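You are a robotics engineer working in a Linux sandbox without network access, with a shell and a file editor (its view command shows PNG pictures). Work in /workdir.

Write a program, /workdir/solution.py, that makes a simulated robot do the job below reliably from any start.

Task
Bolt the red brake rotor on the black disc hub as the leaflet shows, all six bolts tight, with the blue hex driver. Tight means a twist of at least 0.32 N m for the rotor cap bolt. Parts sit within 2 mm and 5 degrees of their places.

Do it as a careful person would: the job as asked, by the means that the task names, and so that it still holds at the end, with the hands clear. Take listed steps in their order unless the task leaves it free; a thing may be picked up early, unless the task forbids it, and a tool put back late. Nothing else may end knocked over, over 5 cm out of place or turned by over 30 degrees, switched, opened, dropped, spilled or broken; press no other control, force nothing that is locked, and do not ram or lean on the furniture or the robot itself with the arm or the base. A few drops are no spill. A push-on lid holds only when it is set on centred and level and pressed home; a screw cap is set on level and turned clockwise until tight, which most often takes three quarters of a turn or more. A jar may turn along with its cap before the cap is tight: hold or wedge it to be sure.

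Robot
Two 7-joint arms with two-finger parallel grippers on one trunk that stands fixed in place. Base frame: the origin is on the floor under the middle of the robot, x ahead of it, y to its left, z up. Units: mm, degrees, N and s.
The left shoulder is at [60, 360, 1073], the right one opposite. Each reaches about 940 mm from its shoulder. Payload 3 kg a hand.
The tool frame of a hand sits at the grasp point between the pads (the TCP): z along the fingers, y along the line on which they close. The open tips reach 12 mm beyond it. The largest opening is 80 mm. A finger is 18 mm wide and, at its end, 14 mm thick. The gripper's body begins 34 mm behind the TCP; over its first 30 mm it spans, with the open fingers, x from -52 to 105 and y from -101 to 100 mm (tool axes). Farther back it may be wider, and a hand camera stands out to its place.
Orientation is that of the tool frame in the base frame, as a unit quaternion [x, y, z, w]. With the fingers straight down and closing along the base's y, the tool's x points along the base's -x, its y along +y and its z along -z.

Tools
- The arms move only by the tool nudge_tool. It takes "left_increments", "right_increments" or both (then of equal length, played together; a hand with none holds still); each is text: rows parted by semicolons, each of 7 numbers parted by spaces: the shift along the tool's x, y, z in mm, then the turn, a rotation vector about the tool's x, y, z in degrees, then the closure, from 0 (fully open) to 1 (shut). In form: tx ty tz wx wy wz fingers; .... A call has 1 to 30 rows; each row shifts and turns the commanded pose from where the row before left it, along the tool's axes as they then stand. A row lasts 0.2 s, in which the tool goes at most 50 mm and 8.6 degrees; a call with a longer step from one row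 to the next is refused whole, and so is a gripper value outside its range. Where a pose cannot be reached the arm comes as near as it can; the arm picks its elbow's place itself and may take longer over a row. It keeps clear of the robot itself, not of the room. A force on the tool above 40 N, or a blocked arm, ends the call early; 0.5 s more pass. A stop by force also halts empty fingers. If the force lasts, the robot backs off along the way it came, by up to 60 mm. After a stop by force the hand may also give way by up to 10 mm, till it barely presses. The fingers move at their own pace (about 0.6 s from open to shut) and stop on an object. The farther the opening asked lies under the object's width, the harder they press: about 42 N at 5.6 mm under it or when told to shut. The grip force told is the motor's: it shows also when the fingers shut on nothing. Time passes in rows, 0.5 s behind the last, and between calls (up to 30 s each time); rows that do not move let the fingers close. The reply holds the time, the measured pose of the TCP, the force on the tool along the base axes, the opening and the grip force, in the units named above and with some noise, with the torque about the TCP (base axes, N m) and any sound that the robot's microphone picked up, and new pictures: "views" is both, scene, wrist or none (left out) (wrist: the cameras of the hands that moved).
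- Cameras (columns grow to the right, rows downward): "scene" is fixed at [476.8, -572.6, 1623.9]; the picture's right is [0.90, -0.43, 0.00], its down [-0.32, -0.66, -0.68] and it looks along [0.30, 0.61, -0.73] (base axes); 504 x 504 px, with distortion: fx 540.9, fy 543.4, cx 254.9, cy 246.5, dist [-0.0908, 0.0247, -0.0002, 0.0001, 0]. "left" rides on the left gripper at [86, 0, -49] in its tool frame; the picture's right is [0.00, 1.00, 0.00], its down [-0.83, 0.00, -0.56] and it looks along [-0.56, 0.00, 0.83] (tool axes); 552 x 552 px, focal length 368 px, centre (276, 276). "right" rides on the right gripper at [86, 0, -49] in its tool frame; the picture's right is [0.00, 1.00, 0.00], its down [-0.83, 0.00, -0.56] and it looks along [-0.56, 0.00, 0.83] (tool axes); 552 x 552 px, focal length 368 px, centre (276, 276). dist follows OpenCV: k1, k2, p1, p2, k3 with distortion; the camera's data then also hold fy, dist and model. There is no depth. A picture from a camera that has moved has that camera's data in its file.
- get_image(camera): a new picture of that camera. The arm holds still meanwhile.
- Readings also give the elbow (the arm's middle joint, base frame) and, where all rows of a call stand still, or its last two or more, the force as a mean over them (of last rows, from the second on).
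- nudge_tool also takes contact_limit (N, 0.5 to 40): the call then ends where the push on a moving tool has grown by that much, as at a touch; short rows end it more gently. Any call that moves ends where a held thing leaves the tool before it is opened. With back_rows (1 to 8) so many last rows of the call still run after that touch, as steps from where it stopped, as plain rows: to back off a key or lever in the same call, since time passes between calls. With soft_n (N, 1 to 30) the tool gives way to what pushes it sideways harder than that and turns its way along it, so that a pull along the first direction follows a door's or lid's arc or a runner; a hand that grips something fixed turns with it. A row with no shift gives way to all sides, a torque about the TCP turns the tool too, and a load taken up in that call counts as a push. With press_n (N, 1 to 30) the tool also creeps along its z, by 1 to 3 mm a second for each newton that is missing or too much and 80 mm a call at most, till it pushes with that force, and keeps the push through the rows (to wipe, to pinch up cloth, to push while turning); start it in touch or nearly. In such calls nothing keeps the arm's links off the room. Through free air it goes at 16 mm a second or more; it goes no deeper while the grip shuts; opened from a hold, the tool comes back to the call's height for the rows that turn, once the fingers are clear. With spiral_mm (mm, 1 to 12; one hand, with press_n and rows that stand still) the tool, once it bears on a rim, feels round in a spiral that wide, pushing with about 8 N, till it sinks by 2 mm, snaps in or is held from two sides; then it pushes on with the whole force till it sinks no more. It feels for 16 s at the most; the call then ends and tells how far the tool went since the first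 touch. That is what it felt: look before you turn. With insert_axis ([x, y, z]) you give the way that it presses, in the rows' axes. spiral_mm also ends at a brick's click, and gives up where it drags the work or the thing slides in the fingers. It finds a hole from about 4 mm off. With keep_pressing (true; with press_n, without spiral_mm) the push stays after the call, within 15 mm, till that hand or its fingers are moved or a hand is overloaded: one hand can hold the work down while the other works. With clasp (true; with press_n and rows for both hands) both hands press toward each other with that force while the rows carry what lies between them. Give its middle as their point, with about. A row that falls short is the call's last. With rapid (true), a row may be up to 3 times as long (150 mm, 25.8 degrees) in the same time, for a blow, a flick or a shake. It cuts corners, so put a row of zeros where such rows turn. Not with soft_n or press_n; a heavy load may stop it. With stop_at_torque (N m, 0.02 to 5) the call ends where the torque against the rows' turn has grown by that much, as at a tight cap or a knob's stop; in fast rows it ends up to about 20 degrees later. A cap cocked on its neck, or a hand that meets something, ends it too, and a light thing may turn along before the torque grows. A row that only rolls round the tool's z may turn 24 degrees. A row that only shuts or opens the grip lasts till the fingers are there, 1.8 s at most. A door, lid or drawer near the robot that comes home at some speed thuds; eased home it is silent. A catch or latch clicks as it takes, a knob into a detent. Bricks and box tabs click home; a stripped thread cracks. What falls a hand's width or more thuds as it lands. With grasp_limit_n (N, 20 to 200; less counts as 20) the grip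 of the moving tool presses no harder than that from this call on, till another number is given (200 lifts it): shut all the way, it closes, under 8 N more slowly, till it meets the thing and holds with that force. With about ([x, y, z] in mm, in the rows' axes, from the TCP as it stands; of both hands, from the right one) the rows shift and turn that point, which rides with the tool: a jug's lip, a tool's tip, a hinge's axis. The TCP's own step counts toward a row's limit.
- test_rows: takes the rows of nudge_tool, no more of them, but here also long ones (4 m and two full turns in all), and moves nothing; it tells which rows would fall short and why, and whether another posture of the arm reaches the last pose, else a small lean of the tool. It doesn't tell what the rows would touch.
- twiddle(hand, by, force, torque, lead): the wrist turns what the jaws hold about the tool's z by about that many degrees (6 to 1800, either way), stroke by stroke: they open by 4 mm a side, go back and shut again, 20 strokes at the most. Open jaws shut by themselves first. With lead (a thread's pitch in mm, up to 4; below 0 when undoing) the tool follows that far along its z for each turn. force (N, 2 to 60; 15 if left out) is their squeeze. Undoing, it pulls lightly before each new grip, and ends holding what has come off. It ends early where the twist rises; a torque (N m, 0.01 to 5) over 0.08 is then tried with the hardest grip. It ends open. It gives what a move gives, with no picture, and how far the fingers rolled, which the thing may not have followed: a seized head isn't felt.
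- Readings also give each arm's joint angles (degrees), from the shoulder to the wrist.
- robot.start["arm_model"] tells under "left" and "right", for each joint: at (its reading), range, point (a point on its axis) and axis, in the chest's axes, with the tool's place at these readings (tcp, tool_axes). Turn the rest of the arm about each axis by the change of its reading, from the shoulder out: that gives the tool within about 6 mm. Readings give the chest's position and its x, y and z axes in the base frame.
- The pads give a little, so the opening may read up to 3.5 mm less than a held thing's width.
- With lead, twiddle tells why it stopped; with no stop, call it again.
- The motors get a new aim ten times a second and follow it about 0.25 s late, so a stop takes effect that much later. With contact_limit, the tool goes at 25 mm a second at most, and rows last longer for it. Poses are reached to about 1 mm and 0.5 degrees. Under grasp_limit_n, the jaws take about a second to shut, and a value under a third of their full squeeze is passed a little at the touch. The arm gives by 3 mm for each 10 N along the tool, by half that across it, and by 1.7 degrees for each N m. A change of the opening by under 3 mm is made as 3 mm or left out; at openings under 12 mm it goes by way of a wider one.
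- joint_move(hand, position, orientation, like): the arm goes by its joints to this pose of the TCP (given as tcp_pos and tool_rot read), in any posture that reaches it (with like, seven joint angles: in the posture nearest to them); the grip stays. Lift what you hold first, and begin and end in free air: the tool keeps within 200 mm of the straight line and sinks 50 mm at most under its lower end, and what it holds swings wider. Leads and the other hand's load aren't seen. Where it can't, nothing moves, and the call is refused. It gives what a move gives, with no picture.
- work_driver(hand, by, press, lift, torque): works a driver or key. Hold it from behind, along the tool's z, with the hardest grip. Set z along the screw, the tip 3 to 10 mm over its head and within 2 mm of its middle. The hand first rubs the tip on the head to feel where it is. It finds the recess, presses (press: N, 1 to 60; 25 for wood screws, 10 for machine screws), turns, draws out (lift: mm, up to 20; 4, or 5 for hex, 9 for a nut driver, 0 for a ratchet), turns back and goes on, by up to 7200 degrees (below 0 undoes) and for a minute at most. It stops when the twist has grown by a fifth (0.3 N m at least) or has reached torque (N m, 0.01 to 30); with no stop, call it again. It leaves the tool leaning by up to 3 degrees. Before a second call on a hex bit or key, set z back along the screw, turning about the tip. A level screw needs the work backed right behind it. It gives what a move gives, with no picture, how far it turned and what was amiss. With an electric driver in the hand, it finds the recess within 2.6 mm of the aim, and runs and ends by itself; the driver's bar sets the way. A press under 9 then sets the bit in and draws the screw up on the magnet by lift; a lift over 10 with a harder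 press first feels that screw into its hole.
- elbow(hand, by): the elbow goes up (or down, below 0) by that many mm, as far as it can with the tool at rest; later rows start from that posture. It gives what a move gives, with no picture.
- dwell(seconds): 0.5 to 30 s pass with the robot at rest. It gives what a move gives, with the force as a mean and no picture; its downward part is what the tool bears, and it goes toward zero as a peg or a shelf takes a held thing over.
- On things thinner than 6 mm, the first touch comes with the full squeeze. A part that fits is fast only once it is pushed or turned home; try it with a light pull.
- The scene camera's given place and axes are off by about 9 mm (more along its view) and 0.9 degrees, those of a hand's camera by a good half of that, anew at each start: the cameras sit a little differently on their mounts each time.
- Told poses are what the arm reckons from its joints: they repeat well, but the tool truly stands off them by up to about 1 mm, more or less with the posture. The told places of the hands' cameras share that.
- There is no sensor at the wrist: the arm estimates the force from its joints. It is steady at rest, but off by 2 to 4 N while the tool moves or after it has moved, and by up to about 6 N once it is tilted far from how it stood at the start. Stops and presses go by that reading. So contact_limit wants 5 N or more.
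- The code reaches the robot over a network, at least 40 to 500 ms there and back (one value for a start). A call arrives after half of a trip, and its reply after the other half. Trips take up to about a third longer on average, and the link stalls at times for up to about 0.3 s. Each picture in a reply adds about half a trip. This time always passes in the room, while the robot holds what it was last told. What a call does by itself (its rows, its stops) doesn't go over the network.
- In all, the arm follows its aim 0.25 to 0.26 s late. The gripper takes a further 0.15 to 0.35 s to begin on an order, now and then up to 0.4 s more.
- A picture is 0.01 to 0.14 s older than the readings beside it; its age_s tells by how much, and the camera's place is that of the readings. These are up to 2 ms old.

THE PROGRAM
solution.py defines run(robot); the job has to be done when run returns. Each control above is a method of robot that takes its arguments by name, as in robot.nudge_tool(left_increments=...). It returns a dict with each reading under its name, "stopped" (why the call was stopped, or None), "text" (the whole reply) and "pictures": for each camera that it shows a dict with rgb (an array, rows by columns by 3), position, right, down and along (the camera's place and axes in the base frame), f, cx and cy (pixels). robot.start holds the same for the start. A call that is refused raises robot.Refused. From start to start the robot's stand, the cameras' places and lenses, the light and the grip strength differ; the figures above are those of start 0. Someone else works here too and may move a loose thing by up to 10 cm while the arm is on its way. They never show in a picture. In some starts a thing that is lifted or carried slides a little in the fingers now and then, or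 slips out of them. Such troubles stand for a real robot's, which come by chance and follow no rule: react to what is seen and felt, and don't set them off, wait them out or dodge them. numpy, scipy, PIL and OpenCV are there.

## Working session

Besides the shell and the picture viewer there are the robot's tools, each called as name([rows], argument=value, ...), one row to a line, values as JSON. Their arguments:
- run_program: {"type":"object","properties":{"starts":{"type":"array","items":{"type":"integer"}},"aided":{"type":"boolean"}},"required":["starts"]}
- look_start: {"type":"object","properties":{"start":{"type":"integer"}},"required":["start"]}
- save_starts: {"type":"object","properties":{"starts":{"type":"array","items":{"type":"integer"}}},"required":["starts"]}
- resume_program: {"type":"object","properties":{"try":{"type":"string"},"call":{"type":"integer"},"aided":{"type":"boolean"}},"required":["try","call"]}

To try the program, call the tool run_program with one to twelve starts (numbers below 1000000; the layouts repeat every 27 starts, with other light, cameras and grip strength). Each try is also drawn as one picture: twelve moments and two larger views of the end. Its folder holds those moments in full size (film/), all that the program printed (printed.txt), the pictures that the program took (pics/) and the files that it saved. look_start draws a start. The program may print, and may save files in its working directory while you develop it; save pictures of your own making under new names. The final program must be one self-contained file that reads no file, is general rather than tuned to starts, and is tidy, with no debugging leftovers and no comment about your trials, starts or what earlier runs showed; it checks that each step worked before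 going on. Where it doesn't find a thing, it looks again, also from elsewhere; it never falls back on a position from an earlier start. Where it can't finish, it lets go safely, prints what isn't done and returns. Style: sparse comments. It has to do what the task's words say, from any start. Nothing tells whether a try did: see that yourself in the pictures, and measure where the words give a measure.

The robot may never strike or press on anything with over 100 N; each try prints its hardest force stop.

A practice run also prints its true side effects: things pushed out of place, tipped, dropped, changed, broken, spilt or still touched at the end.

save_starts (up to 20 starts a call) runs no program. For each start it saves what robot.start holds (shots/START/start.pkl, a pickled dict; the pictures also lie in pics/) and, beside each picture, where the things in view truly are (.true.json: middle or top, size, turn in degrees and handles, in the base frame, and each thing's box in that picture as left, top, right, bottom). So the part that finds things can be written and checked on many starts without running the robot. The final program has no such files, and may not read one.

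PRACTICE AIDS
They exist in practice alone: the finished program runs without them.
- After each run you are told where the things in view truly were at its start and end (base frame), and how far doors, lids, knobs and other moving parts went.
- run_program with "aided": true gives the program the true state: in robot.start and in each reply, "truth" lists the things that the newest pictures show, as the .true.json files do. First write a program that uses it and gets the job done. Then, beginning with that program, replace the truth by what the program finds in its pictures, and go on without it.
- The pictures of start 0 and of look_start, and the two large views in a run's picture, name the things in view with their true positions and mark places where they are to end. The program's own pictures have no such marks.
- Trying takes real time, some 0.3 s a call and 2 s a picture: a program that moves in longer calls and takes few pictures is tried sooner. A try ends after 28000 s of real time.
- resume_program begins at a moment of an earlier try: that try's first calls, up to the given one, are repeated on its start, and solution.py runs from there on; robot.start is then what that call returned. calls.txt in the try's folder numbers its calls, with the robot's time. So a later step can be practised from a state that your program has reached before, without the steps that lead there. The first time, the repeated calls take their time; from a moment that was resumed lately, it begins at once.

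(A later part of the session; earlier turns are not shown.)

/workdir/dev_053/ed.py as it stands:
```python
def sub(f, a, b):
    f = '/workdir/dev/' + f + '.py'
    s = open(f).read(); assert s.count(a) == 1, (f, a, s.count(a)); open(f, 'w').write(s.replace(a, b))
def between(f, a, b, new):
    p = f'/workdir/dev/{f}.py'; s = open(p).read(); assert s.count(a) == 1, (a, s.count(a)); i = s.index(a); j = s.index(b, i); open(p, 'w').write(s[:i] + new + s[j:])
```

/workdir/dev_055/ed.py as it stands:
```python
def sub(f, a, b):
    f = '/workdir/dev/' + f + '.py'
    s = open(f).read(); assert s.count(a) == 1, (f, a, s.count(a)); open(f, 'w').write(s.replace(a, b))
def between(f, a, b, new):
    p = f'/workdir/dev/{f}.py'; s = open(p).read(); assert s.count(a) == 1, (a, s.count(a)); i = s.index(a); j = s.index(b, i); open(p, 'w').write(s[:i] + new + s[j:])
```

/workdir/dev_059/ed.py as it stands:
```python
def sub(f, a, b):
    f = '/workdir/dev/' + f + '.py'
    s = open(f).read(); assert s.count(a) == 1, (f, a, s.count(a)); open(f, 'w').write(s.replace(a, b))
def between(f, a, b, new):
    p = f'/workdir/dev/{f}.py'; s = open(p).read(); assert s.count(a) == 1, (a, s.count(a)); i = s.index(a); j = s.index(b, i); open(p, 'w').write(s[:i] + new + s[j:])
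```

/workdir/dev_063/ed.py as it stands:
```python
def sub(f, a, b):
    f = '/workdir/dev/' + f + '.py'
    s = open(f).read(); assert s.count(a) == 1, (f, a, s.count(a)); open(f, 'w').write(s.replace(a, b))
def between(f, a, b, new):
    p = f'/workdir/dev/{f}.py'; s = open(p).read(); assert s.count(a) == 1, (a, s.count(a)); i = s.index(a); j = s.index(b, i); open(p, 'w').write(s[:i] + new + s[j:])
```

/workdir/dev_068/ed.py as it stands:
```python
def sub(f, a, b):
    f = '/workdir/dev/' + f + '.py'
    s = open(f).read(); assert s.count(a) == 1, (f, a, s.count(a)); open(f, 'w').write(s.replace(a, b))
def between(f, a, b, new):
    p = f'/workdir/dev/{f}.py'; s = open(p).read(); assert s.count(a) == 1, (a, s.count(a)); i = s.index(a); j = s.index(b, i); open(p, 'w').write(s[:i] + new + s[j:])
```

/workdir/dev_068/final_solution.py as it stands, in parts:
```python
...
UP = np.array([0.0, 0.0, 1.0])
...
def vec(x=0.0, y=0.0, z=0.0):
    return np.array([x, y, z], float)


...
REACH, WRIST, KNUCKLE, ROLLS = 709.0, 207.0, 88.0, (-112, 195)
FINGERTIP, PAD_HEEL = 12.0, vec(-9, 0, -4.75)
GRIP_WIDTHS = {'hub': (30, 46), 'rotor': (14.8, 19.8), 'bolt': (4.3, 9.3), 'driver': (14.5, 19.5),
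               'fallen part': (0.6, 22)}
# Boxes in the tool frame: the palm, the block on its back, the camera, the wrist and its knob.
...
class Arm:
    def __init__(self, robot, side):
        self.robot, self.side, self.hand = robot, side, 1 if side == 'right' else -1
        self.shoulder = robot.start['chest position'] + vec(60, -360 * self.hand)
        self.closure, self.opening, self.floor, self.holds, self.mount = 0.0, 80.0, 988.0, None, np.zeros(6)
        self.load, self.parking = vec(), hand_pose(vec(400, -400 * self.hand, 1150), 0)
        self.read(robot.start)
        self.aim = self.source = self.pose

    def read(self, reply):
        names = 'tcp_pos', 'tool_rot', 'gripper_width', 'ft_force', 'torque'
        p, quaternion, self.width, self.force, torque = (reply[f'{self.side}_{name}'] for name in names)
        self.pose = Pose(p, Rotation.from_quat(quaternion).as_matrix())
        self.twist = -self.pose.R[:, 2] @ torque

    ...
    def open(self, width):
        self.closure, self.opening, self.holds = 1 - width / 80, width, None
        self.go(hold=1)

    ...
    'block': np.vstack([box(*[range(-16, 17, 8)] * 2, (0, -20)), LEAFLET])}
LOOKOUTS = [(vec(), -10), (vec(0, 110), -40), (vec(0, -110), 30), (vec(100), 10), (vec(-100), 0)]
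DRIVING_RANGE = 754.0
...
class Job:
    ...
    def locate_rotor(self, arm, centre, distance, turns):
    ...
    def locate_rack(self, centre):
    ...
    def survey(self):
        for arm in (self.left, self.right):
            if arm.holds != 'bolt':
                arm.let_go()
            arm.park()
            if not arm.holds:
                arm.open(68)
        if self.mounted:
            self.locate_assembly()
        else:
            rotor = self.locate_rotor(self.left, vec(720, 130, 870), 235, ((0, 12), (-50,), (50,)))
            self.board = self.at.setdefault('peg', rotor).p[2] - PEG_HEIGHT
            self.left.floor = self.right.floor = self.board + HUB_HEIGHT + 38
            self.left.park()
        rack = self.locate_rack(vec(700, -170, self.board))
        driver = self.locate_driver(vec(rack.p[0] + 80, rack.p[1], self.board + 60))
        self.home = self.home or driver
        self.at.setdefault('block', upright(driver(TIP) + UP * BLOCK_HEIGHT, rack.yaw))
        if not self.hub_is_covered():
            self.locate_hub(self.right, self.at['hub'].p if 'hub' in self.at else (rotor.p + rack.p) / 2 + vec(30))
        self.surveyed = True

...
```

run_program(starts=[223,232,234,229,221,260,261,262,263,264,265,266], aided=true)

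```text
start 223: the program ran to its end; ended at 1342 s after 578 calls; force stops 0; side effects: none; picture: runs/072_start223/film.png
truly, at the start (base frame, mm): red brake rotor middle [660.0, 190.0, 838.0], turned -70.0 degrees; rotor cap bolt middle [590.0, -80.0, 825.0], turned -90.0 degrees; rotor cap bolt middle [590.0, -108.0, 825.0], turned -90.0 degrees; rotor cap bolt middle [590.0, -136.0, 825.0], turned -90.0 degrees; rotor cap bolt middle [590.0, -164.0, 825.0], turned -90.0 degrees; rotor cap bolt middle [590.0, -192.0, 825.0], turned -90.0 degrees; rotor cap bolt middle [590.0, -220.0, 825.0], turned -90.0 degrees; blue hex driver middle [700.0, -170.0, 871.0], turned -90.0 degrees; black disc hub middle [685.0, 20.0, 877.0], turned -90.0 degrees; rotor job board middle [640.0, 20.0, 824.0], turned -90.0 degrees; rotor leaflet middle [860.0, -230.0, 933.0], turned -90.0 degrees; green star driver middle [630.0, 479.0, 806.0], turned -90.0 degrees
truly, at the end (base frame, mm): red brake rotor middle [685.0, 21.0, 931.0], turned -91.0 degrees; rotor cap bolt middle [665.0, 11.0, 931.0], turned 76.0 degrees; rotor cap bolt middle [703.0, 8.0, 931.0], turned -167.0 degrees; rotor cap bolt middle [686.0, 43.0, 931.0], turned -8.0 degrees; rotor cap bolt middle [666.0, 33.0, 931.0], turned -117.0 degrees; rotor cap bolt middle [704.0, 30.0, 931.0], turned -71.0 degrees; rotor cap bolt middle [683.0, -1.0, 931.0], turned -7.0 degrees; green star driver middle [630.0, 479.0, 806.0], turned -90.0 degrees; blue hex driver middle [698.0, -171.0, 871.0], turned -90.0 degrees
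Done: the rotor is on the hub and its six bolts are tight.

start 232: the program ran to its end; ended at 1267 s after 582 calls; force stops 0; side effects: none; picture: runs/072_start232/film.png
truly, at the start (base frame, mm): red brake rotor middle [760.0, 190.0, 838.0], turned -70.0 degrees; rotor cap bolt middle [690.0, -80.0, 825.0], turned -90.0 degrees; rotor cap bolt middle [690.0, -108.0, 825.0], turned -90.0 degrees; rotor cap bolt middle [690.0, -136.0, 825.0], turned -90.0 degrees; rotor cap bolt middle [690.0, -164.0, 825.0], turned -90.0 degrees; rotor cap bolt middle [690.0, -192.0, 825.0], turned -90.0 degrees; rotor cap bolt middle [690.0, -220.0, 825.0], turned -90.0 degrees; blue hex driver middle [800.0, -170.0, 871.0], turned -90.0 degrees; rotor leaflet middle [960.0, -230.0, 933.0], turned -90.0 degrees
truly, at the end (base frame, mm): red brake rotor middle [650.0, 46.0, 931.0], turned -95.0 degrees; rotor cap bolt middle [630.0, 38.0, 931.0], turned -9.0 degrees; rotor cap bolt middle [667.0, 32.0, 931.0], turned -65.0 degrees; rotor cap bolt middle [633.0, 60.0, 931.0], turned -73.0 degrees; rotor cap bolt middle [671.0, 54.0, 931.0], turned -67.0 degrees; rotor cap bolt middle [647.0, 24.0, 931.0], turned -11.0 degrees
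truly, parts that move: mountain bike axle turns from 0 (shut) to 360 (open) degrees: -0 at the start, -0 to -0 on the way, -0 at the end
Done: the rotor is on the hub and its six bolts are tight.

start 234: the program ran to its end; ended at 1186 s after 569 calls; force stops 0; side effects: none; picture: runs/072_start234/film.png
truly, at the start (base frame, mm): red brake rotor middle [710.0, 190.0, 838.0], turned -70.0 degrees; rotor cap bolt middle [640.0, -80.0, 825.0], turned -90.0 degrees; rotor cap bolt middle [640.0, -108.0, 825.0], turned -90.0 degrees; rotor cap bolt middle [640.0, -136.0, 825.0], turned -90.0 degrees; rotor cap bolt middle [640.0, -164.0, 825.0], turned -90.0 degrees; rotor cap bolt middle [640.0, -192.0, 825.0], turned -90.0 degrees; rotor cap bolt middle [640.0, -220.0, 825.0], turned -90.0 degrees; blue hex driver middle [750.0, -170.0, 871.0], turned -90.0 degrees; black disc hub middle [735.0, 20.0, 877.0], turned -90.0 degrees; rotor job board middle [690.0, 20.0, 824.0], turned -90.0 degrees
truly, at the end (base frame, mm): red brake rotor middle [697.0, 34.0, 931.0], turned -90.0 degrees; rotor cap bolt middle [699.0, 56.0, 931.0], turned 57.0 degrees; rotor cap bolt middle [679.0, 47.0, 931.0], turned -63.0 degrees; rotor cap bolt middle [717.0, 44.0, 931.0], turned -72.0 degrees; rotor cap bolt middle [696.0, 12.0, 931.0], turned -9.0 degrees; green star driver middle [680.0, 479.0, 806.0], turned -90.0 degrees
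Done: the rotor is on the hub and its six bolts are tight.

start 229: the program ran to its end; ended at 1414 s after 638 calls; force stops 0; side effects: none; picture: runs/072_start229/film.png
truly, at the start (base frame, mm): red brake rotor middle [710.0, 190.0, 838.0], turned -70.0 degrees; rotor cap bolt middle [640.0, -80.0, 825.0], turned -90.0 degrees; rotor cap bolt middle [640.0, -108.0, 825.0], turned -90.0 degrees; rotor cap bolt middle [640.0, -136.0, 825.0], turned -90.0 degrees; rotor cap bolt middle [640.0, -164.0, 825.0], turned -90.0 degrees; rotor cap bolt middle [640.0, -192.0, 825.0], turned -90.0 degrees; rotor cap bolt middle [640.0, -220.0, 825.0], turned -90.0 degrees; blue hex driver middle [750.0, -170.0, 871.0], turned -90.0 degrees; green star driver middle [680.0, 479.0, 806.0], turned -90.0 degrees; black disc hub middle [735.0, 20.0, 877.0], turned -90.0 degrees; rotor job board middle [690.0, 20.0, 824.0], turned -90.0 degrees
truly, at the end (base frame, mm): red brake rotor middle [699.0, 37.0, 931.0], turned -90.0 degrees; rotor cap bolt middle [717.0, 26.0, 931.0], turned -156.0 degrees; rotor cap bolt middle [699.0, 60.0, 931.0], turned 67.0 degrees; rotor cap bolt middle [680.0, 49.0, 931.0], turned -62.0 degrees; rotor cap bolt middle [718.0, 48.0, 931.0], turned -99.0 degrees; rotor cap bolt middle [697.0, 16.0, 931.0], turned -2.0 degrees; green star driver middle [680.0, 479.0, 806.0], turned -90.0 degrees
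start_bolt: the bolt is not in the fingers
at call 381 809.2
Done: the rotor is on the hub and its six bolts are tight.

start 221: the program ran to its end; ended at 1465 s after 573 calls; force stops 0; side effects: none; picture: runs/072_start221/film.png
truly, at the start (base frame, mm): red brake rotor middle [760.0, 190.0, 838.0], turned -70.0 degrees; rotor cap bolt middle [690.0, -80.0, 825.0], turned -90.0 degrees; rotor cap bolt middle [690.0, -108.0, 825.0], turned -90.0 degrees; rotor cap bolt middle [690.0, -136.0, 825.0], turned -90.0 degrees; rotor cap bolt middle [690.0, -164.0, 825.0], turned -90.0 degrees; rotor cap bolt middle [690.0, -192.0, 825.0], turned -90.0 degrees; rotor cap bolt middle [690.0, -220.0, 825.0], turned -90.0 degrees; black disc hub middle [785.0, 20.0, 877.0], turned -90.0 degrees; rotor job board middle [740.0, 20.0, 824.0], turned -90.0 degrees; green star driver middle [730.0, 479.0, 806.0], turned -90.0 degrees; blue hex driver middle [800.0, -170.0, 871.0], turned -90.0 degrees
truly, at the end (base frame, mm): red brake rotor middle [652.0, 48.0, 931.0], turned -91.0 degrees; rotor cap bolt middle [632.0, 38.0, 931.0], turned 12.0 degrees; rotor cap bolt middle [670.0, 35.0, 931.0], turned -43.0 degrees; rotor cap bolt middle [634.0, 60.0, 931.0], turned -65.0 degrees; rotor cap bolt middle [672.0, 57.0, 931.0], turned -62.0 degrees; rotor cap bolt middle [650.0, 26.0, 931.0], turned -4.0 degrees
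Done: the rotor is on the hub and its six bolts are tight.

start 260: the program ran to its end; ended at 1194 s after 548 calls; force stops 0; side effects: none; picture: runs/072_start260/film.png
truly, at the start (base frame, mm): red brake rotor middle [660.0, 190.0, 838.0], turned -70.0 degrees; rotor cap bolt middle [590.0, -80.0, 825.0], turned -90.0 degrees; rotor cap bolt middle [590.0, -108.0, 825.0], turned -90.0 degrees; rotor cap bolt middle [590.0, -136.0, 825.0], turned -90.0 degrees; rotor cap bolt middle [590.0, -164.0, 825.0], turned -90.0 degrees; rotor cap bolt middle [590.0, -192.0, 825.0], turned -90.0 degrees; rotor cap bolt middle [590.0, -220.0, 825.0], turned -90.0 degrees; blue hex driver middle [700.0, -170.0, 871.0], turned -90.0 degrees; black disc hub middle [685.0, 20.0, 877.0], turned -90.0 degrees; rotor job board middle [640.0, 20.0, 824.0], turned -90.0 degrees; green star driver middle [630.0, 479.0, 806.0], turned -90.0 degrees; rotor leaflet middle [860.0, -230.0, 933.0], turned -90.0 degrees
truly, at the end (base frame, mm): red brake rotor middle [687.0, 21.0, 931.0], turned -92.0 degrees; rotor cap bolt middle [668.0, 11.0, 931.0], turned -66.0 degrees; rotor cap bolt middle [706.0, 9.0, 931.0], turned -130.0 degrees; rotor cap bolt middle [689.0, 43.0, 931.0], turned -8.0 degrees; rotor cap bolt middle [669.0, 33.0, 931.0], turned -117.0 degrees; rotor cap bolt middle [707.0, 30.0, 931.0], turned -70.0 degrees; rotor cap bolt middle [686.0, -1.0, 931.0], turned -15.0 degrees; blue hex driver middle [702.0, -169.0, 871.0], turned -90.0 degrees
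Done: the rotor is on the hub and its six bolts are tight.

start 261: the program ran to its end; ended at 1391 s after 576 calls; force stops 0; side effects: none; picture: runs/072_start261/film.png
truly, at the start (base frame, mm): red brake rotor middle [710.0, 190.0, 838.0], turned -70.0 degrees; rotor cap bolt middle [640.0, -80.0, 825.0], turned -90.0 degrees; rotor cap bolt middle [640.0, -108.0, 825.0], turned -90.0 degrees; rotor cap bolt middle [640.0, -136.0, 825.0], turned -90.0 degrees; rotor cap bolt middle [640.0, -164.0, 825.0], turned -90.0 degrees; rotor cap bolt middle [640.0, -192.0, 825.0], turned -90.0 degrees; rotor cap bolt middle [640.0, -220.0, 825.0], turned -90.0 degrees; blue hex driver middle [750.0, -170.0, 871.0], turned -90.0 degrees; black disc hub middle [735.0, 20.0, 877.0], turned -90.0 degrees; rotor leaflet middle [910.0, -230.0, 933.0], turned -90.0 degrees; rotor job board middle [690.0, 20.0, 824.0], turned -90.0 degrees
truly, at the end (base frame, mm): red brake rotor middle [698.0, 35.0, 931.0], turned -91.0 degrees; rotor cap bolt middle [700.0, 57.0, 931.0], turned 60.0 degrees; rotor cap bolt middle [680.0, 47.0, 931.0], turned -77.0 degrees; rotor cap bolt middle [718.0, 45.0, 931.0], turned -64.0 degrees; rotor cap bolt middle [697.0, 13.0, 931.0], turned -4.0 degrees; green star driver middle [680.0, 479.0, 806.0], turned -90.0 degrees
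Done: the rotor is on the hub and its six bolts are tight.

start 262: the program ran to its end; ended at 1495 s after 746 calls; force stops 0; side effects: none; picture: runs/072_start262/film.png
truly, at the start (base frame, mm): red brake rotor middle [710.0, 140.0, 838.0], turned -70.0 degrees; rotor cap bolt middle [640.0, -130.0, 825.0], turned -90.0 degrees; rotor cap bolt middle [640.0, -158.0, 825.0], turned -90.0 degrees; rotor cap bolt middle [640.0, -186.0, 825.0], turned -90.0 degrees; rotor cap bolt middle [640.0, -214.0, 825.0], turned -90.0 degrees; rotor cap bolt middle [640.0, -242.0, 825.0], turned -90.0 degrees; rotor cap bolt middle [640.0, -270.0, 825.0], turned -90.0 degrees; black disc hub middle [735.0, -30.0, 877.0], turned -90.0 degrees; rotor job board middle [690.0, -30.0, 824.0], turned -90.0 degrees; blue hex driver middle [750.0, -220.0, 871.0], turned -90.0 degrees; green star driver middle [680.0, 429.0, 806.0], turned -90.0 degrees
truly, at the end (base frame, mm): red brake rotor middle [736.0, -29.0, 931.0], turned -90.0 degrees; rotor cap bolt middle [716.0, -39.0, 931.0], turned 68.0 degrees; rotor cap bolt middle [754.0, -41.0, 931.0], turned -123.0 degrees; rotor cap bolt middle [737.0, -7.0, 931.0], turned -4.0 degrees; rotor cap bolt middle [717.0, -17.0, 931.0], turned -104.0 degrees; rotor cap bolt middle [755.0, -19.0, 931.0], turned 19.0 degrees; rotor cap bolt middle [734.0, -51.0, 931.0], turned 6.0 degrees
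truly, parts that move: mountain bike axle turns from 0 (shut) to 360 (open) degrees: -0 at the start, -0 to -0 on the way, -0 at the end
start_bolt: the bolt is not in the fingers
at call 109 179.1
start_bolt: the bolt does not enter its hole
at call 523 1009.9
Done: the rotor is on the hub and its six bolts are tight.

start 263: the program ran to its end; ended at 1208 s after 575 calls; force stops 0; side effects: none; picture: runs/072_start263/film.png
truly, at the start (base frame, mm): red brake rotor middle [810.0, 140.0, 838.0], turned -70.0 degrees; rotor cap bolt middle [740.0, -130.0, 825.0], turned -90.0 degrees; rotor cap bolt middle [740.0, -158.0, 825.0], turned -90.0 degrees; rotor cap bolt middle [740.0, -186.0, 825.0], turned -90.0 degrees; rotor cap bolt middle [740.0, -214.0, 825.0], turned -90.0 degrees; rotor cap bolt middle [740.0, -242.0, 825.0], turned -90.0 degrees; rotor cap bolt middle [740.0, -270.0, 825.0], turned -90.0 degrees; green star driver middle [780.0, 429.0, 806.0], turned -90.0 degrees; blue hex driver middle [850.0, -220.0, 871.0], turned -90.0 degrees; rotor job board middle [790.0, -30.0, 824.0], turned -90.0 degrees; black disc hub middle [835.0, -30.0, 877.0], turned -90.0 degrees
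truly, at the end (base frame, mm): red brake rotor middle [705.0, -2.0, 931.0], turned -90.0 degrees; rotor cap bolt middle [684.0, -11.0, 931.0], turned 1.0 degrees; rotor cap bolt middle [722.0, -14.0, 931.0], turned -50.0 degrees; rotor cap bolt middle [686.0, 11.0, 931.0], turned -64.0 degrees; rotor cap bolt middle [724.0, 8.0, 931.0], turned -66.0 degrees
Done: the rotor is on the hub and its six bolts are tight.

start 264: the program ran to its end; ended at 1166 s after 545 calls; force stops 0; side effects: none; picture: runs/072_start264/film.png
truly, at the start (base frame, mm): red brake rotor middle [760.0, 190.0, 838.0], turned -70.0 degrees; rotor cap bolt middle [690.0, -80.0, 825.0], turned -90.0 degrees; rotor cap bolt middle [690.0, -108.0, 825.0], turned -90.0 degrees; rotor cap bolt middle [690.0, -136.0, 825.0], turned -90.0 degrees; rotor cap bolt middle [690.0, -164.0, 825.0], turned -90.0 degrees; rotor cap bolt middle [690.0, -192.0, 825.0], turned -90.0 degrees; rotor cap bolt middle [690.0, -220.0, 825.0], turned -90.0 degrees; black disc hub middle [785.0, 20.0, 877.0], turned -90.0 degrees; rotor job board middle [740.0, 20.0, 824.0], turned -90.0 degrees; blue hex driver middle [800.0, -170.0, 871.0], turned -90.0 degrees; green star driver middle [730.0, 479.0, 806.0], turned -90.0 degrees
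truly, at the end (base frame, mm): red brake rotor middle [649.0, 47.0, 931.0], turned -90.0 degrees; rotor cap bolt middle [629.0, 37.0, 931.0], turned -1.0 degrees; rotor cap bolt middle [667.0, 35.0, 931.0], turned -58.0 degrees; rotor cap bolt middle [669.0, 57.0, 931.0], turned -60.0 degrees; rotor cap bolt middle [647.0, 25.0, 931.0], turned -13.0 degrees
truly, parts that move: mountain bike axle turns from 0 (shut) to 360 (open) degrees: -0 at the start, -0 to -0 on the way, -0 at the end
Done: the rotor is on the hub and its six bolts are tight.

start 265: the program ran to its end; ended at 1260 s after 597 calls; force stops 0; side effects: none; picture: runs/072_start265/film.png
truly, at the start (base frame, mm): red brake rotor middle [710.0, 140.0, 838.0], turned -70.0 degrees; rotor cap bolt middle [640.0, -130.0, 825.0], turned -90.0 degrees; rotor cap bolt middle [640.0, -158.0, 825.0], turned -90.0 degrees; rotor cap bolt middle [640.0, -186.0, 825.0], turned -90.0 degrees; rotor cap bolt middle [640.0, -214.0, 825.0], turned -90.0 degrees; rotor cap bolt middle [640.0, -242.0, 825.0], turned -90.0 degrees; rotor cap bolt middle [640.0, -270.0, 825.0], turned -90.0 degrees; black disc hub middle [735.0, -30.0, 877.0], turned -90.0 degrees; rotor job board middle [690.0, -30.0, 824.0], turned -90.0 degrees; blue hex driver middle [750.0, -220.0, 871.0], turned -90.0 degrees; green star driver middle [680.0, 429.0, 806.0], turned -90.0 degrees
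truly, at the end (base frame, mm): red brake rotor middle [733.0, -33.0, 931.0], turned -88.0 degrees; rotor cap bolt middle [714.0, -44.0, 931.0], turned 62.0 degrees; rotor cap bolt middle [752.0, -44.0, 931.0], turned -134.0 degrees; rotor cap bolt middle [734.0, -11.0, 931.0], turned -10.0 degrees; rotor cap bolt middle [714.0, -22.0, 931.0], turned -63.0 degrees; rotor cap bolt middle [753.0, -22.0, 931.0], turned -65.0 degrees; rotor cap bolt middle [733.0, -55.0, 931.0], turned -6.0 degrees; green star driver middle [680.0, 429.0, 806.0], turned -90.0 degrees
truly, parts that move: mountain bike axle turns from 0 (shut) to 360 (open) degrees: -0 at the start, -0 to -0 on the way, -0 at the end
start_bolt: the bolt is not in the fingers
at call 366 739.7
Done: the rotor is on the hub and its six bolts are tight.

start 266: the program ran to its end; ended at 1215 s after 595 calls; force stops 0; side effects: none; picture: runs/072_start266/film.png
truly, at the start (base frame, mm): red brake rotor middle [810.0, 140.0, 838.0], turned -70.0 degrees; rotor cap bolt middle [740.0, -130.0, 825.0], turned -90.0 degrees; rotor cap bolt middle [740.0, -158.0, 825.0], turned -90.0 degrees; rotor cap bolt middle [740.0, -186.0, 825.0], turned -90.0 degrees; rotor cap bolt middle [740.0, -214.0, 825.0], turned -90.0 degrees; rotor cap bolt middle [740.0, -242.0, 825.0], turned -90.0 degrees; rotor cap bolt middle [740.0, -270.0, 825.0], turned -90.0 degrees; rotor job board middle [790.0, -30.0, 824.0], turned -90.0 degrees; black disc hub middle [835.0, -30.0, 877.0], turned -90.0 degrees; green star driver middle [780.0, 429.0, 806.0], turned -90.0 degrees
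truly, at the end (base frame, mm): red brake rotor middle [703.0, 0.0, 931.0], turned -90.0 degrees; rotor cap bolt middle [683.0, -9.0, 931.0], turned -3.0 degrees; rotor cap bolt middle [721.0, -12.0, 931.0], turned -62.0 degrees; rotor cap bolt middle [723.0, 10.0, 931.0], turned -60.0 degrees; rotor cap bolt middle [701.0, -22.0, 931.0], turned -11.0 degrees
Done: the rotor is on the hub and its six bolts are tight.
```

```bash
cd /workdir; grep "HEARD" runs/072_*/trace.txt | cut -c1-160; python3 dev/t110.py 072 2>&1 | tail -20; for s in 229 221; do grep -B12 "===== tighten" runs/072_start$s/trace.txt | grep -v "look\|seen\|TRUE" | cut -c1-140 | head -26; done
```

```text
runs/072_start262/trace.txt: 109  179.1 HEARD nudge_tool thud
 38.9 046_start163 0.70(0.0) 0.71(0.2) 0.81(0.9)
98 [20.1    21.     25.75   33.55   38.9375 45.2   ]
0 0.05 grip 26 34 n 1 growth 0.70 sd 0.00  lever 24.6 mm
0 0.05 grip 34 50 n 31 growth 0.75 sd 0.12  lever 18.9 mm
0.05 0.35 grip 0 26 n 22 growth 0.51 sd 0.13  lever 21.7 mm
0.05 0.35 grip 26 34 n 52 growth 0.58 sd 0.11  lever 19.4 mm
0.05 0.35 grip 34 50 n 74 growth 0.71 sd 0.12  lever 18.2 mm
0.35 0.45 grip 0 26 n 49 growth 0.50 sd 0.09  lever 21.4 mm
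0.35 0.45 grip 26 34 n 23 growth 0.55 sd 0.09  lever 19.2 mm
0.35 0.45 grip 34 50 n 42 growth 0.74 sd 0.11  lever 18.5 mm
0.45 0.65 grip 0 26 n 37 growth 0.51 sd 0.10  lever 22.5 mm
0.45 0.65 grip 26 34 n 34 growth 0.58 sd 0.09  lever 19.5 mm
0.45 0.65 grip 34 50 n 61 growth 0.72 sd 0.10  lever 19.1 mm
0.65 0.9 grip 0 26 n 38 growth 0.48 sd 0.09  lever 21.3 mm
0.65 0.9 grip 26 34 n 18 growth 0.63 sd 0.10  lever 21.0 mm
0.65 0.9 grip 34 50 n 59 growth 0.73 sd 0.11  lever 18.6 mm
0.9 3 grip 0 26 n 12 growth 0.51 sd 0.08  lever 23.3 mm
0.9 3 grip 26 34 n 6 growth 0.72 sd 0.09  lever 23.9 mm
0.9 3 grip 34 50 n 19 growth 0.74 sd 0.12  lever 19.0 mm
[0.95 0.95 0.96 0.97 0.97 1.   1.03 1.07 1.08 1.09]
 211  420.0     r roll 30 <695.80 13.90 1045.90 y155.40 t0.51> e [-0.09 -0.57 -6.3 ] f [-2.00 2.00 3.40] tw -0.04 w 16.90 g 21.60  
 211  420.0 stroke 5.51 4.92 False
 212  423.4     r roll 12 <696.80 14.00 1052.40 y35.17 t0.16> e [  0.47  -0.57 -10.3 ] f [-0.20 2.90 -0.10] tw -0.12 w 16.90 g 20.90  
 213  424.7     r go 3 <696.60 14.20 1052.50 y35.17 t0.16> e [ 0.27 -0.37  0.89] f [0.30 3.20 -0.20] tw -0.10 w 16.90 g 21.30  
 214  426.1     r go 3 <696.80 14.30 1051.40 y35.64 t0.16> e [ 0.47 -0.27 -0.21] f [-0.10 2.00 -1.10] tw -0.10 w 16.90 g 20.70  
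 215  427.4     r go 3 <696.80 14.40 1051.40 y35.64 t0.16> e [ 0.47 -0.17 -0.21] f [-0.20 2.10 -0.90] tw -0.09 w 16.90 g 21.20  
 216  433.8     r roll 30 <696.40 14.30 1045.20 y-157.63 t0.16> e [0. 0. 0.] f [-0.40 2.70 0.40] tw -0.08 w 16.90 g 20.70 stopped in row 27 
 216  433.8 stroke 4.92 4.21 True
 217  435.4     r roll 4 <696.80 14.50 1045.20 y-160.89 t0.11> e [ 0.41  0.19 -0.  ] f [-2.00 2.20 -0.10] tw 0.05 w 16.90 g 20.90  
 218  436.9     r roll 4 <696.50 14.40 1045.20 y-164.60 t0.34> e [ 0.11  0.07 -0.  ] f [0.20 3.20 -0.70] tw 0.38 w 17.50 g 20.80  
 219  438.4     r roll 3 <697.00 14.70 1045.30 y-153.65 t0.16> e [0.59 0.42 0.1 ] f [-0.90 1.00 -0.80] tw -0.05 w 16.90 g 21.50  
 220  440.3     r go 5 <696.70 14.30 1053.20 y-153.65 t0.16> e [-0.3 -0.4 -0.1] f [0.60 1.50 -1.40] tw -0.09 w 16.90 g 21.50  
 220  440.3 ===== tighten
--
 261  542.6     r go 3 <716.30 45.80 1051.80 y36.98 t0.23> e [ 0.48 -0.39  0.8 ] f [0.00 1.30 0.80] tw -0.03 w 16.90 g 21.00  
 262  543.9     r go 3 <715.80 46.10 1051.30 y36.98 t0.36> e [-0.02 -0.09  0.3 ] f [0.20 2.20 -0.20] tw -0.06 w 16.90 g 20.80  
 263  550.6     r roll 30 <717.20 46.40 1044.90 y156.35 t0.36> e [ 0.33  0.13 -6.1 ] f [0.10 2.70 4.90] tw -0.16 w 16.90 g 21.00  
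 263  550.6 stroke 5.28 4.88 False
 264  554.0     r roll 12 <716.10 46.00 1051.90 y36.25 t0.34> e [ 0.32 -0.16 -9.6 ] f [-0.70 2.00 0.20] tw 0.07 w 16.90 g 21.30  
 265  555.3     r go 3 <716.30 46.10 1050.70 y36.83 t0.34> e [ 0.48 -0.09  0.1 ] f [-0.60 1.30 -1.30] tw 0.06 w 16.90 g 20.50  
 266  556.7     r go 3 <715.60 46.40 1050.00 y36.83 t0.34> e [-0.22  0.21 -0.6 ] f [-0.70 0.60 -0.70] tw 0.05 w 16.90 g 21.00  
 267  562.5     r roll 30 <716.60 47.00 1044.20 y-143.53 t0.36> e [0. 0. 0.] f [0.90 3.90 -0.10] tw 0.27 w 17.90 g 20.50 stopped in row 25 (
 267  562.5 stroke 4.88 4.18 True
 268  564.0     r roll 4 <716.50 47.10 1044.20 y-147.37 t0.62> e [-0.12  0.13  0.  ] f [-2.30 3.20 0.40] tw 0.43 w 18.50 g 20.90  
 269  565.6     r roll 3 <716.90 47.40 1044.00 y-136.93 t0.57> e [ 0.35  0.34 -0.2 ] f [1.40 2.40 0.10] tw 0.01 w 16.90 g 21.30  
 270  567.1     r go 4 <717.30 46.90 1052.00 y-137.44 t0.58> e [ 0.4 -0.5  0. ] f [-1.30 1.50 -0.40] tw -0.14 w 16.90 g 21.60  
 198  465.6     r go 3 <651.20 24.70 1053.10 y37.70 t0.00> e [-0.04  0.22 -0.5 ] f [0.60 -1.00 0.60] tw 0.16 w 17.00 g 21.40  
 199  472.6     r roll 30 <651.30 24.00 1047.40 y157.63 t0.34> e [ 0.18 -0.69 -6.2 ] f [0.00 -0.90 5.00] tw 0.04 w 17.00 g 21.10  
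 199  472.6 stroke 5.45 4.95 False
 200  476.1     r roll 12 <651.50 24.40 1055.30 y37.45 t0.16> e [ 0.26 -0.08 -8.8 ] f [0.50 -0.60 1.10] tw 0.10 w 17.00 g 21.30  
 201  477.7     r go 3 <651.40 24.10 1053.00 y37.92 t0.16> e [ 0.16 -0.38 -0.1 ] f [0.90 -1.30 0.50] tw 0.11 w 17.00 g 21.30  
 202  479.4     r go 3 <651.40 24.10 1053.10 y37.92 t0.16> e [ 0.16 -0.38 -0.  ] f [0.70 -1.00 0.60] tw 0.11 w 17.00 g 21.00  
 203  481.0     r go 3 <651.40 24.10 1053.10 y37.92 t0.11> e [ 0.16 -0.38 -0.  ] f [0.80 -1.40 0.60] tw 0.10 w 17.00 g 20.90  
 204  487.4     r roll 30 <650.70 24.80 1046.70 y-163.45 t0.34> e [0. 0. 0.] f [0.80 -0.50 0.40] tw 0.21 w 17.20 g 20.80 stopped in row 27 (
 204  487.4 stroke 4.95 4.26 True
 205  489.2     r roll 4 <650.60 24.60 1046.70 y-166.90 t0.47> e [-0.11 -0.2  -0.  ] f [0.50 -0.60 1.20] tw 0.46 w 17.70 g 21.00  
 206  490.9     r roll 3 <650.50 25.10 1046.80 y-156.57 t0.41> e [-0.19  0.31  0.1 ] f [1.30 0.10 0.50] tw -0.03 w 17.00 g 21.30  
 207  492.9     r go 5 <650.80 24.70 1054.90 y-156.57 t0.41> e [ 0.3 -0.4  0.1] f [1.10 -0.20 -1.20] tw -0.03 w 17.00 g 21.20  
 207  492.9 ===== tighten
--
 255  637.9 stroke 4.73 4.03 False
 256  641.5     r roll 13 <670.30 57.20 1053.20 y38.79 t0.11> e [-0.64 -0.02 -9.4 ] f [-0.20 -0.20 0.80] tw 0.06 w 17.00 g 21.90  
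 257  643.1     r go 3 <670.40 57.10 1051.40 y39.15 t0.00> e [-0.32 -0.36 -0.1 ] f [0.00 -1.00 1.50] tw 0.02 w 17.00 g 20.90  
 258  644.8     r go 3 <670.40 57.10 1051.40 y39.15 t0.00> e [-0.32 -0.36 -0.1 ] f [0.00 -1.00 1.20] tw 0.03 w 17.00 g 20.60  
 259  646.4     r go 3 <671.20 57.10 1052.00 y39.15 t0.11> e [ 0.48 -0.36  0.5 ] f [0.00 -0.80 1.00] tw 0.07 w 17.00 g 20.60  
 260  651.3     r roll 30 <671.90 57.40 1045.60 y-95.43 t0.26> e [0. 0. 0.] f [0.00 0.20 0.10] tw 0.08 w 17.00 g 20.70 stopped in row 20 (ri
 260  651.3 stroke 4.03 3.83 True
 261  653.1     r roll 4 <671.90 57.30 1045.60 y-98.44 t0.36> e [-0.02 -0.09  0.  ] f [0.00 0.50 0.40] tw 0.15 w 17.00 g 20.80  
 262  654.9     r roll 4 <671.80 57.00 1045.60 y-101.20 t0.41> e [-0.14 -0.37  0.  ] f [0.50 -1.30 0.40] tw 0.58 w 17.00 g 21.40  
 263  656.8     r roll 4 <671.80 57.90 1045.60 y-105.53 t0.11> e [-0.16  0.55  0.  ] f [-0.10 -1.80 0.40] tw 0.61 w 17.70 g 20.90  
 264  658.4     r roll 3 <672.00 57.80 1045.70 y-94.94 t0.36> e [0.1 0.4 0.1] f [0.50 -1.00 0.30] tw 0.06 w 17.00 g 21.60  
 265  660.4     r go 5 <671.80 58.70 1053.30 y-94.94 t0.26> e [-0.2  0.9 -0.4] f [0.70 -1.50 -0.60] tw 0.03 w 17.00 g 21.30  
```

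```bash
cd /workdir; python3 - <<'E'
exec(open('/workdir/dev/ed.py').read())
sub('d_arm',"""FINGERTIP, PAD_HEEL = 12.0, vec(-9, 0, -4.75)
""","""FINGERTIP, PAD_HEEL = 12.0, vec(-9, 0, -4.75)
TRAVEL_HEIGHT = 988.0
""")
sub('d_arm',"0.0, 80.0, 988.0, None, np.zeros(6)","0.0, 80.0, TRAVEL_HEIGHT, None, np.zeros(6)")
sub('e_job',"""LOOKOUTS = [""","""# A search begins over the left or the right half of the bench and goes on from these shifts and rolls.
BENCH_LEFT, BENCH_RIGHT = vec(720, 130, 870), vec(700, -170)
LOOKOUTS = [""")
sub('e_job',"self.locate_rotor(self.left, vec(720, 130, 870), 235","self.locate_rotor(self.left, BENCH_LEFT, 235")
sub('e_job',"self.locate_rack(vec(700, -170, self.board))","self.locate_rack(BENCH_RIGHT + UP * self.board)")
E
./build.sh final; awk 'length>120' solution.py; grep -n "dbg\|#D\|open(.*['\"]\|pickle\|truth" solution.py; diff dev_068/final_solution.py solution.py; grep -n "#" solution.py | cut -c1-150; rm -rf dev_073; cp -r dev dev_073; cp solution.py dev_073/final_solution.py; md5sum solution.py
```

```text
1708 solution.py
545a546
> TRAVEL_HEIGHT = 988.0
593c594
<         self.closure, self.opening, self.floor, self.holds, self.mount = 0.0, 80.0, 988.0, None, np.zeros(6)
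---
>         self.closure, self.opening, self.floor, self.holds, self.mount = 0.0, 80.0, TRAVEL_HEIGHT, None, np.zeros(6)
792a794,795
> # A search begins over the left or the right half of the bench and goes on from these shifts and rolls.
> BENCH_LEFT, BENCH_RIGHT = vec(720, 130, 870), vec(700, -170)
968a972,973
>         if not aims:
>             raise Trouble('there is no clear view of the fallen part')
1074c1079
<             rotor = self.locate_rotor(self.left, vec(720, 130, 870), 235, ((0, 12), (-50,), (50,)))
---
>             rotor = self.locate_rotor(self.left, BENCH_LEFT, 235, ((0, 12), (-50,), (50,)))
1078c1083
<         rack = self.locate_rack(vec(700, -170, self.board))
---
>         rack = self.locate_rack(BENCH_RIGHT + UP * self.board)
1678c1683
<             except (Trouble, right.robot.Refused) as trouble:
---
>             except (Trouble, ValueError, right.robot.Refused) as trouble:
1695c1700
<         except (Trouble, robot.Refused) as trouble:
---
>         except (Trouble, ValueError, robot.Refused) as trouble:
87:# ---------------------------------------------------------------- pictures
386:# ---------------------------------------------------------------- the parts
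391:# Rotor: the origin is the middle of its top face. A window is given by radius and the angles of its two sides.
408:# Hub: the origin is on its axis, level with the tops of the six bosses.
439:# Rack: the origin is the middle of its top face; it runs along its y.
449:# Bolt: the origin is the middle of the head's top.
454:# A loose bolt's rims and sides as points and tangents, about its middle, with y toward the camera.
505:# Driver: the origin is the middle of the handle, which runs along its x. Block: the origin is the mouth of its hole.
542:# ---------------------------------------------------------------- the arms
549:# Boxes in the tool frame: the palm, the block on its back, the camera, the wrist and its knob.
779:# ---------------------------------------------------------------- the job
794:# A search begins over the left or the right half of the bench and goes on from these shifts and rolls.
810:# The board's near right corner and its edges, and places to lay a thing down, in the rack's frame.
882:# A fallen rod: the openings to take it and to let it sink home, how deep it is set in, and its best pinch.
941:    # ------------------------------------------------------------ finding
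1091:    # ------------------------------------------------------------ the hub
1164:    # ------------------------------------------------------------ the rotor
1234:    # ------------------------------------------------------------ the bolts
1296:            # The tip is to show against the plain surface round the hole, and past the axle if the hand is pitched.
1304:                # The camera can't tell a bolt that has slid down from one that is off sideways, so its height is felt.
1357:    # ------------------------------------------------------------ the driver
1495:    # ------------------------------------------------------------ fallen things
1600:            # A long thing may reach under the rotor.
1662:    # ------------------------------------------------------------ the end
d106a3c33dfb045111c98dd9481ce64c  solution.py
```

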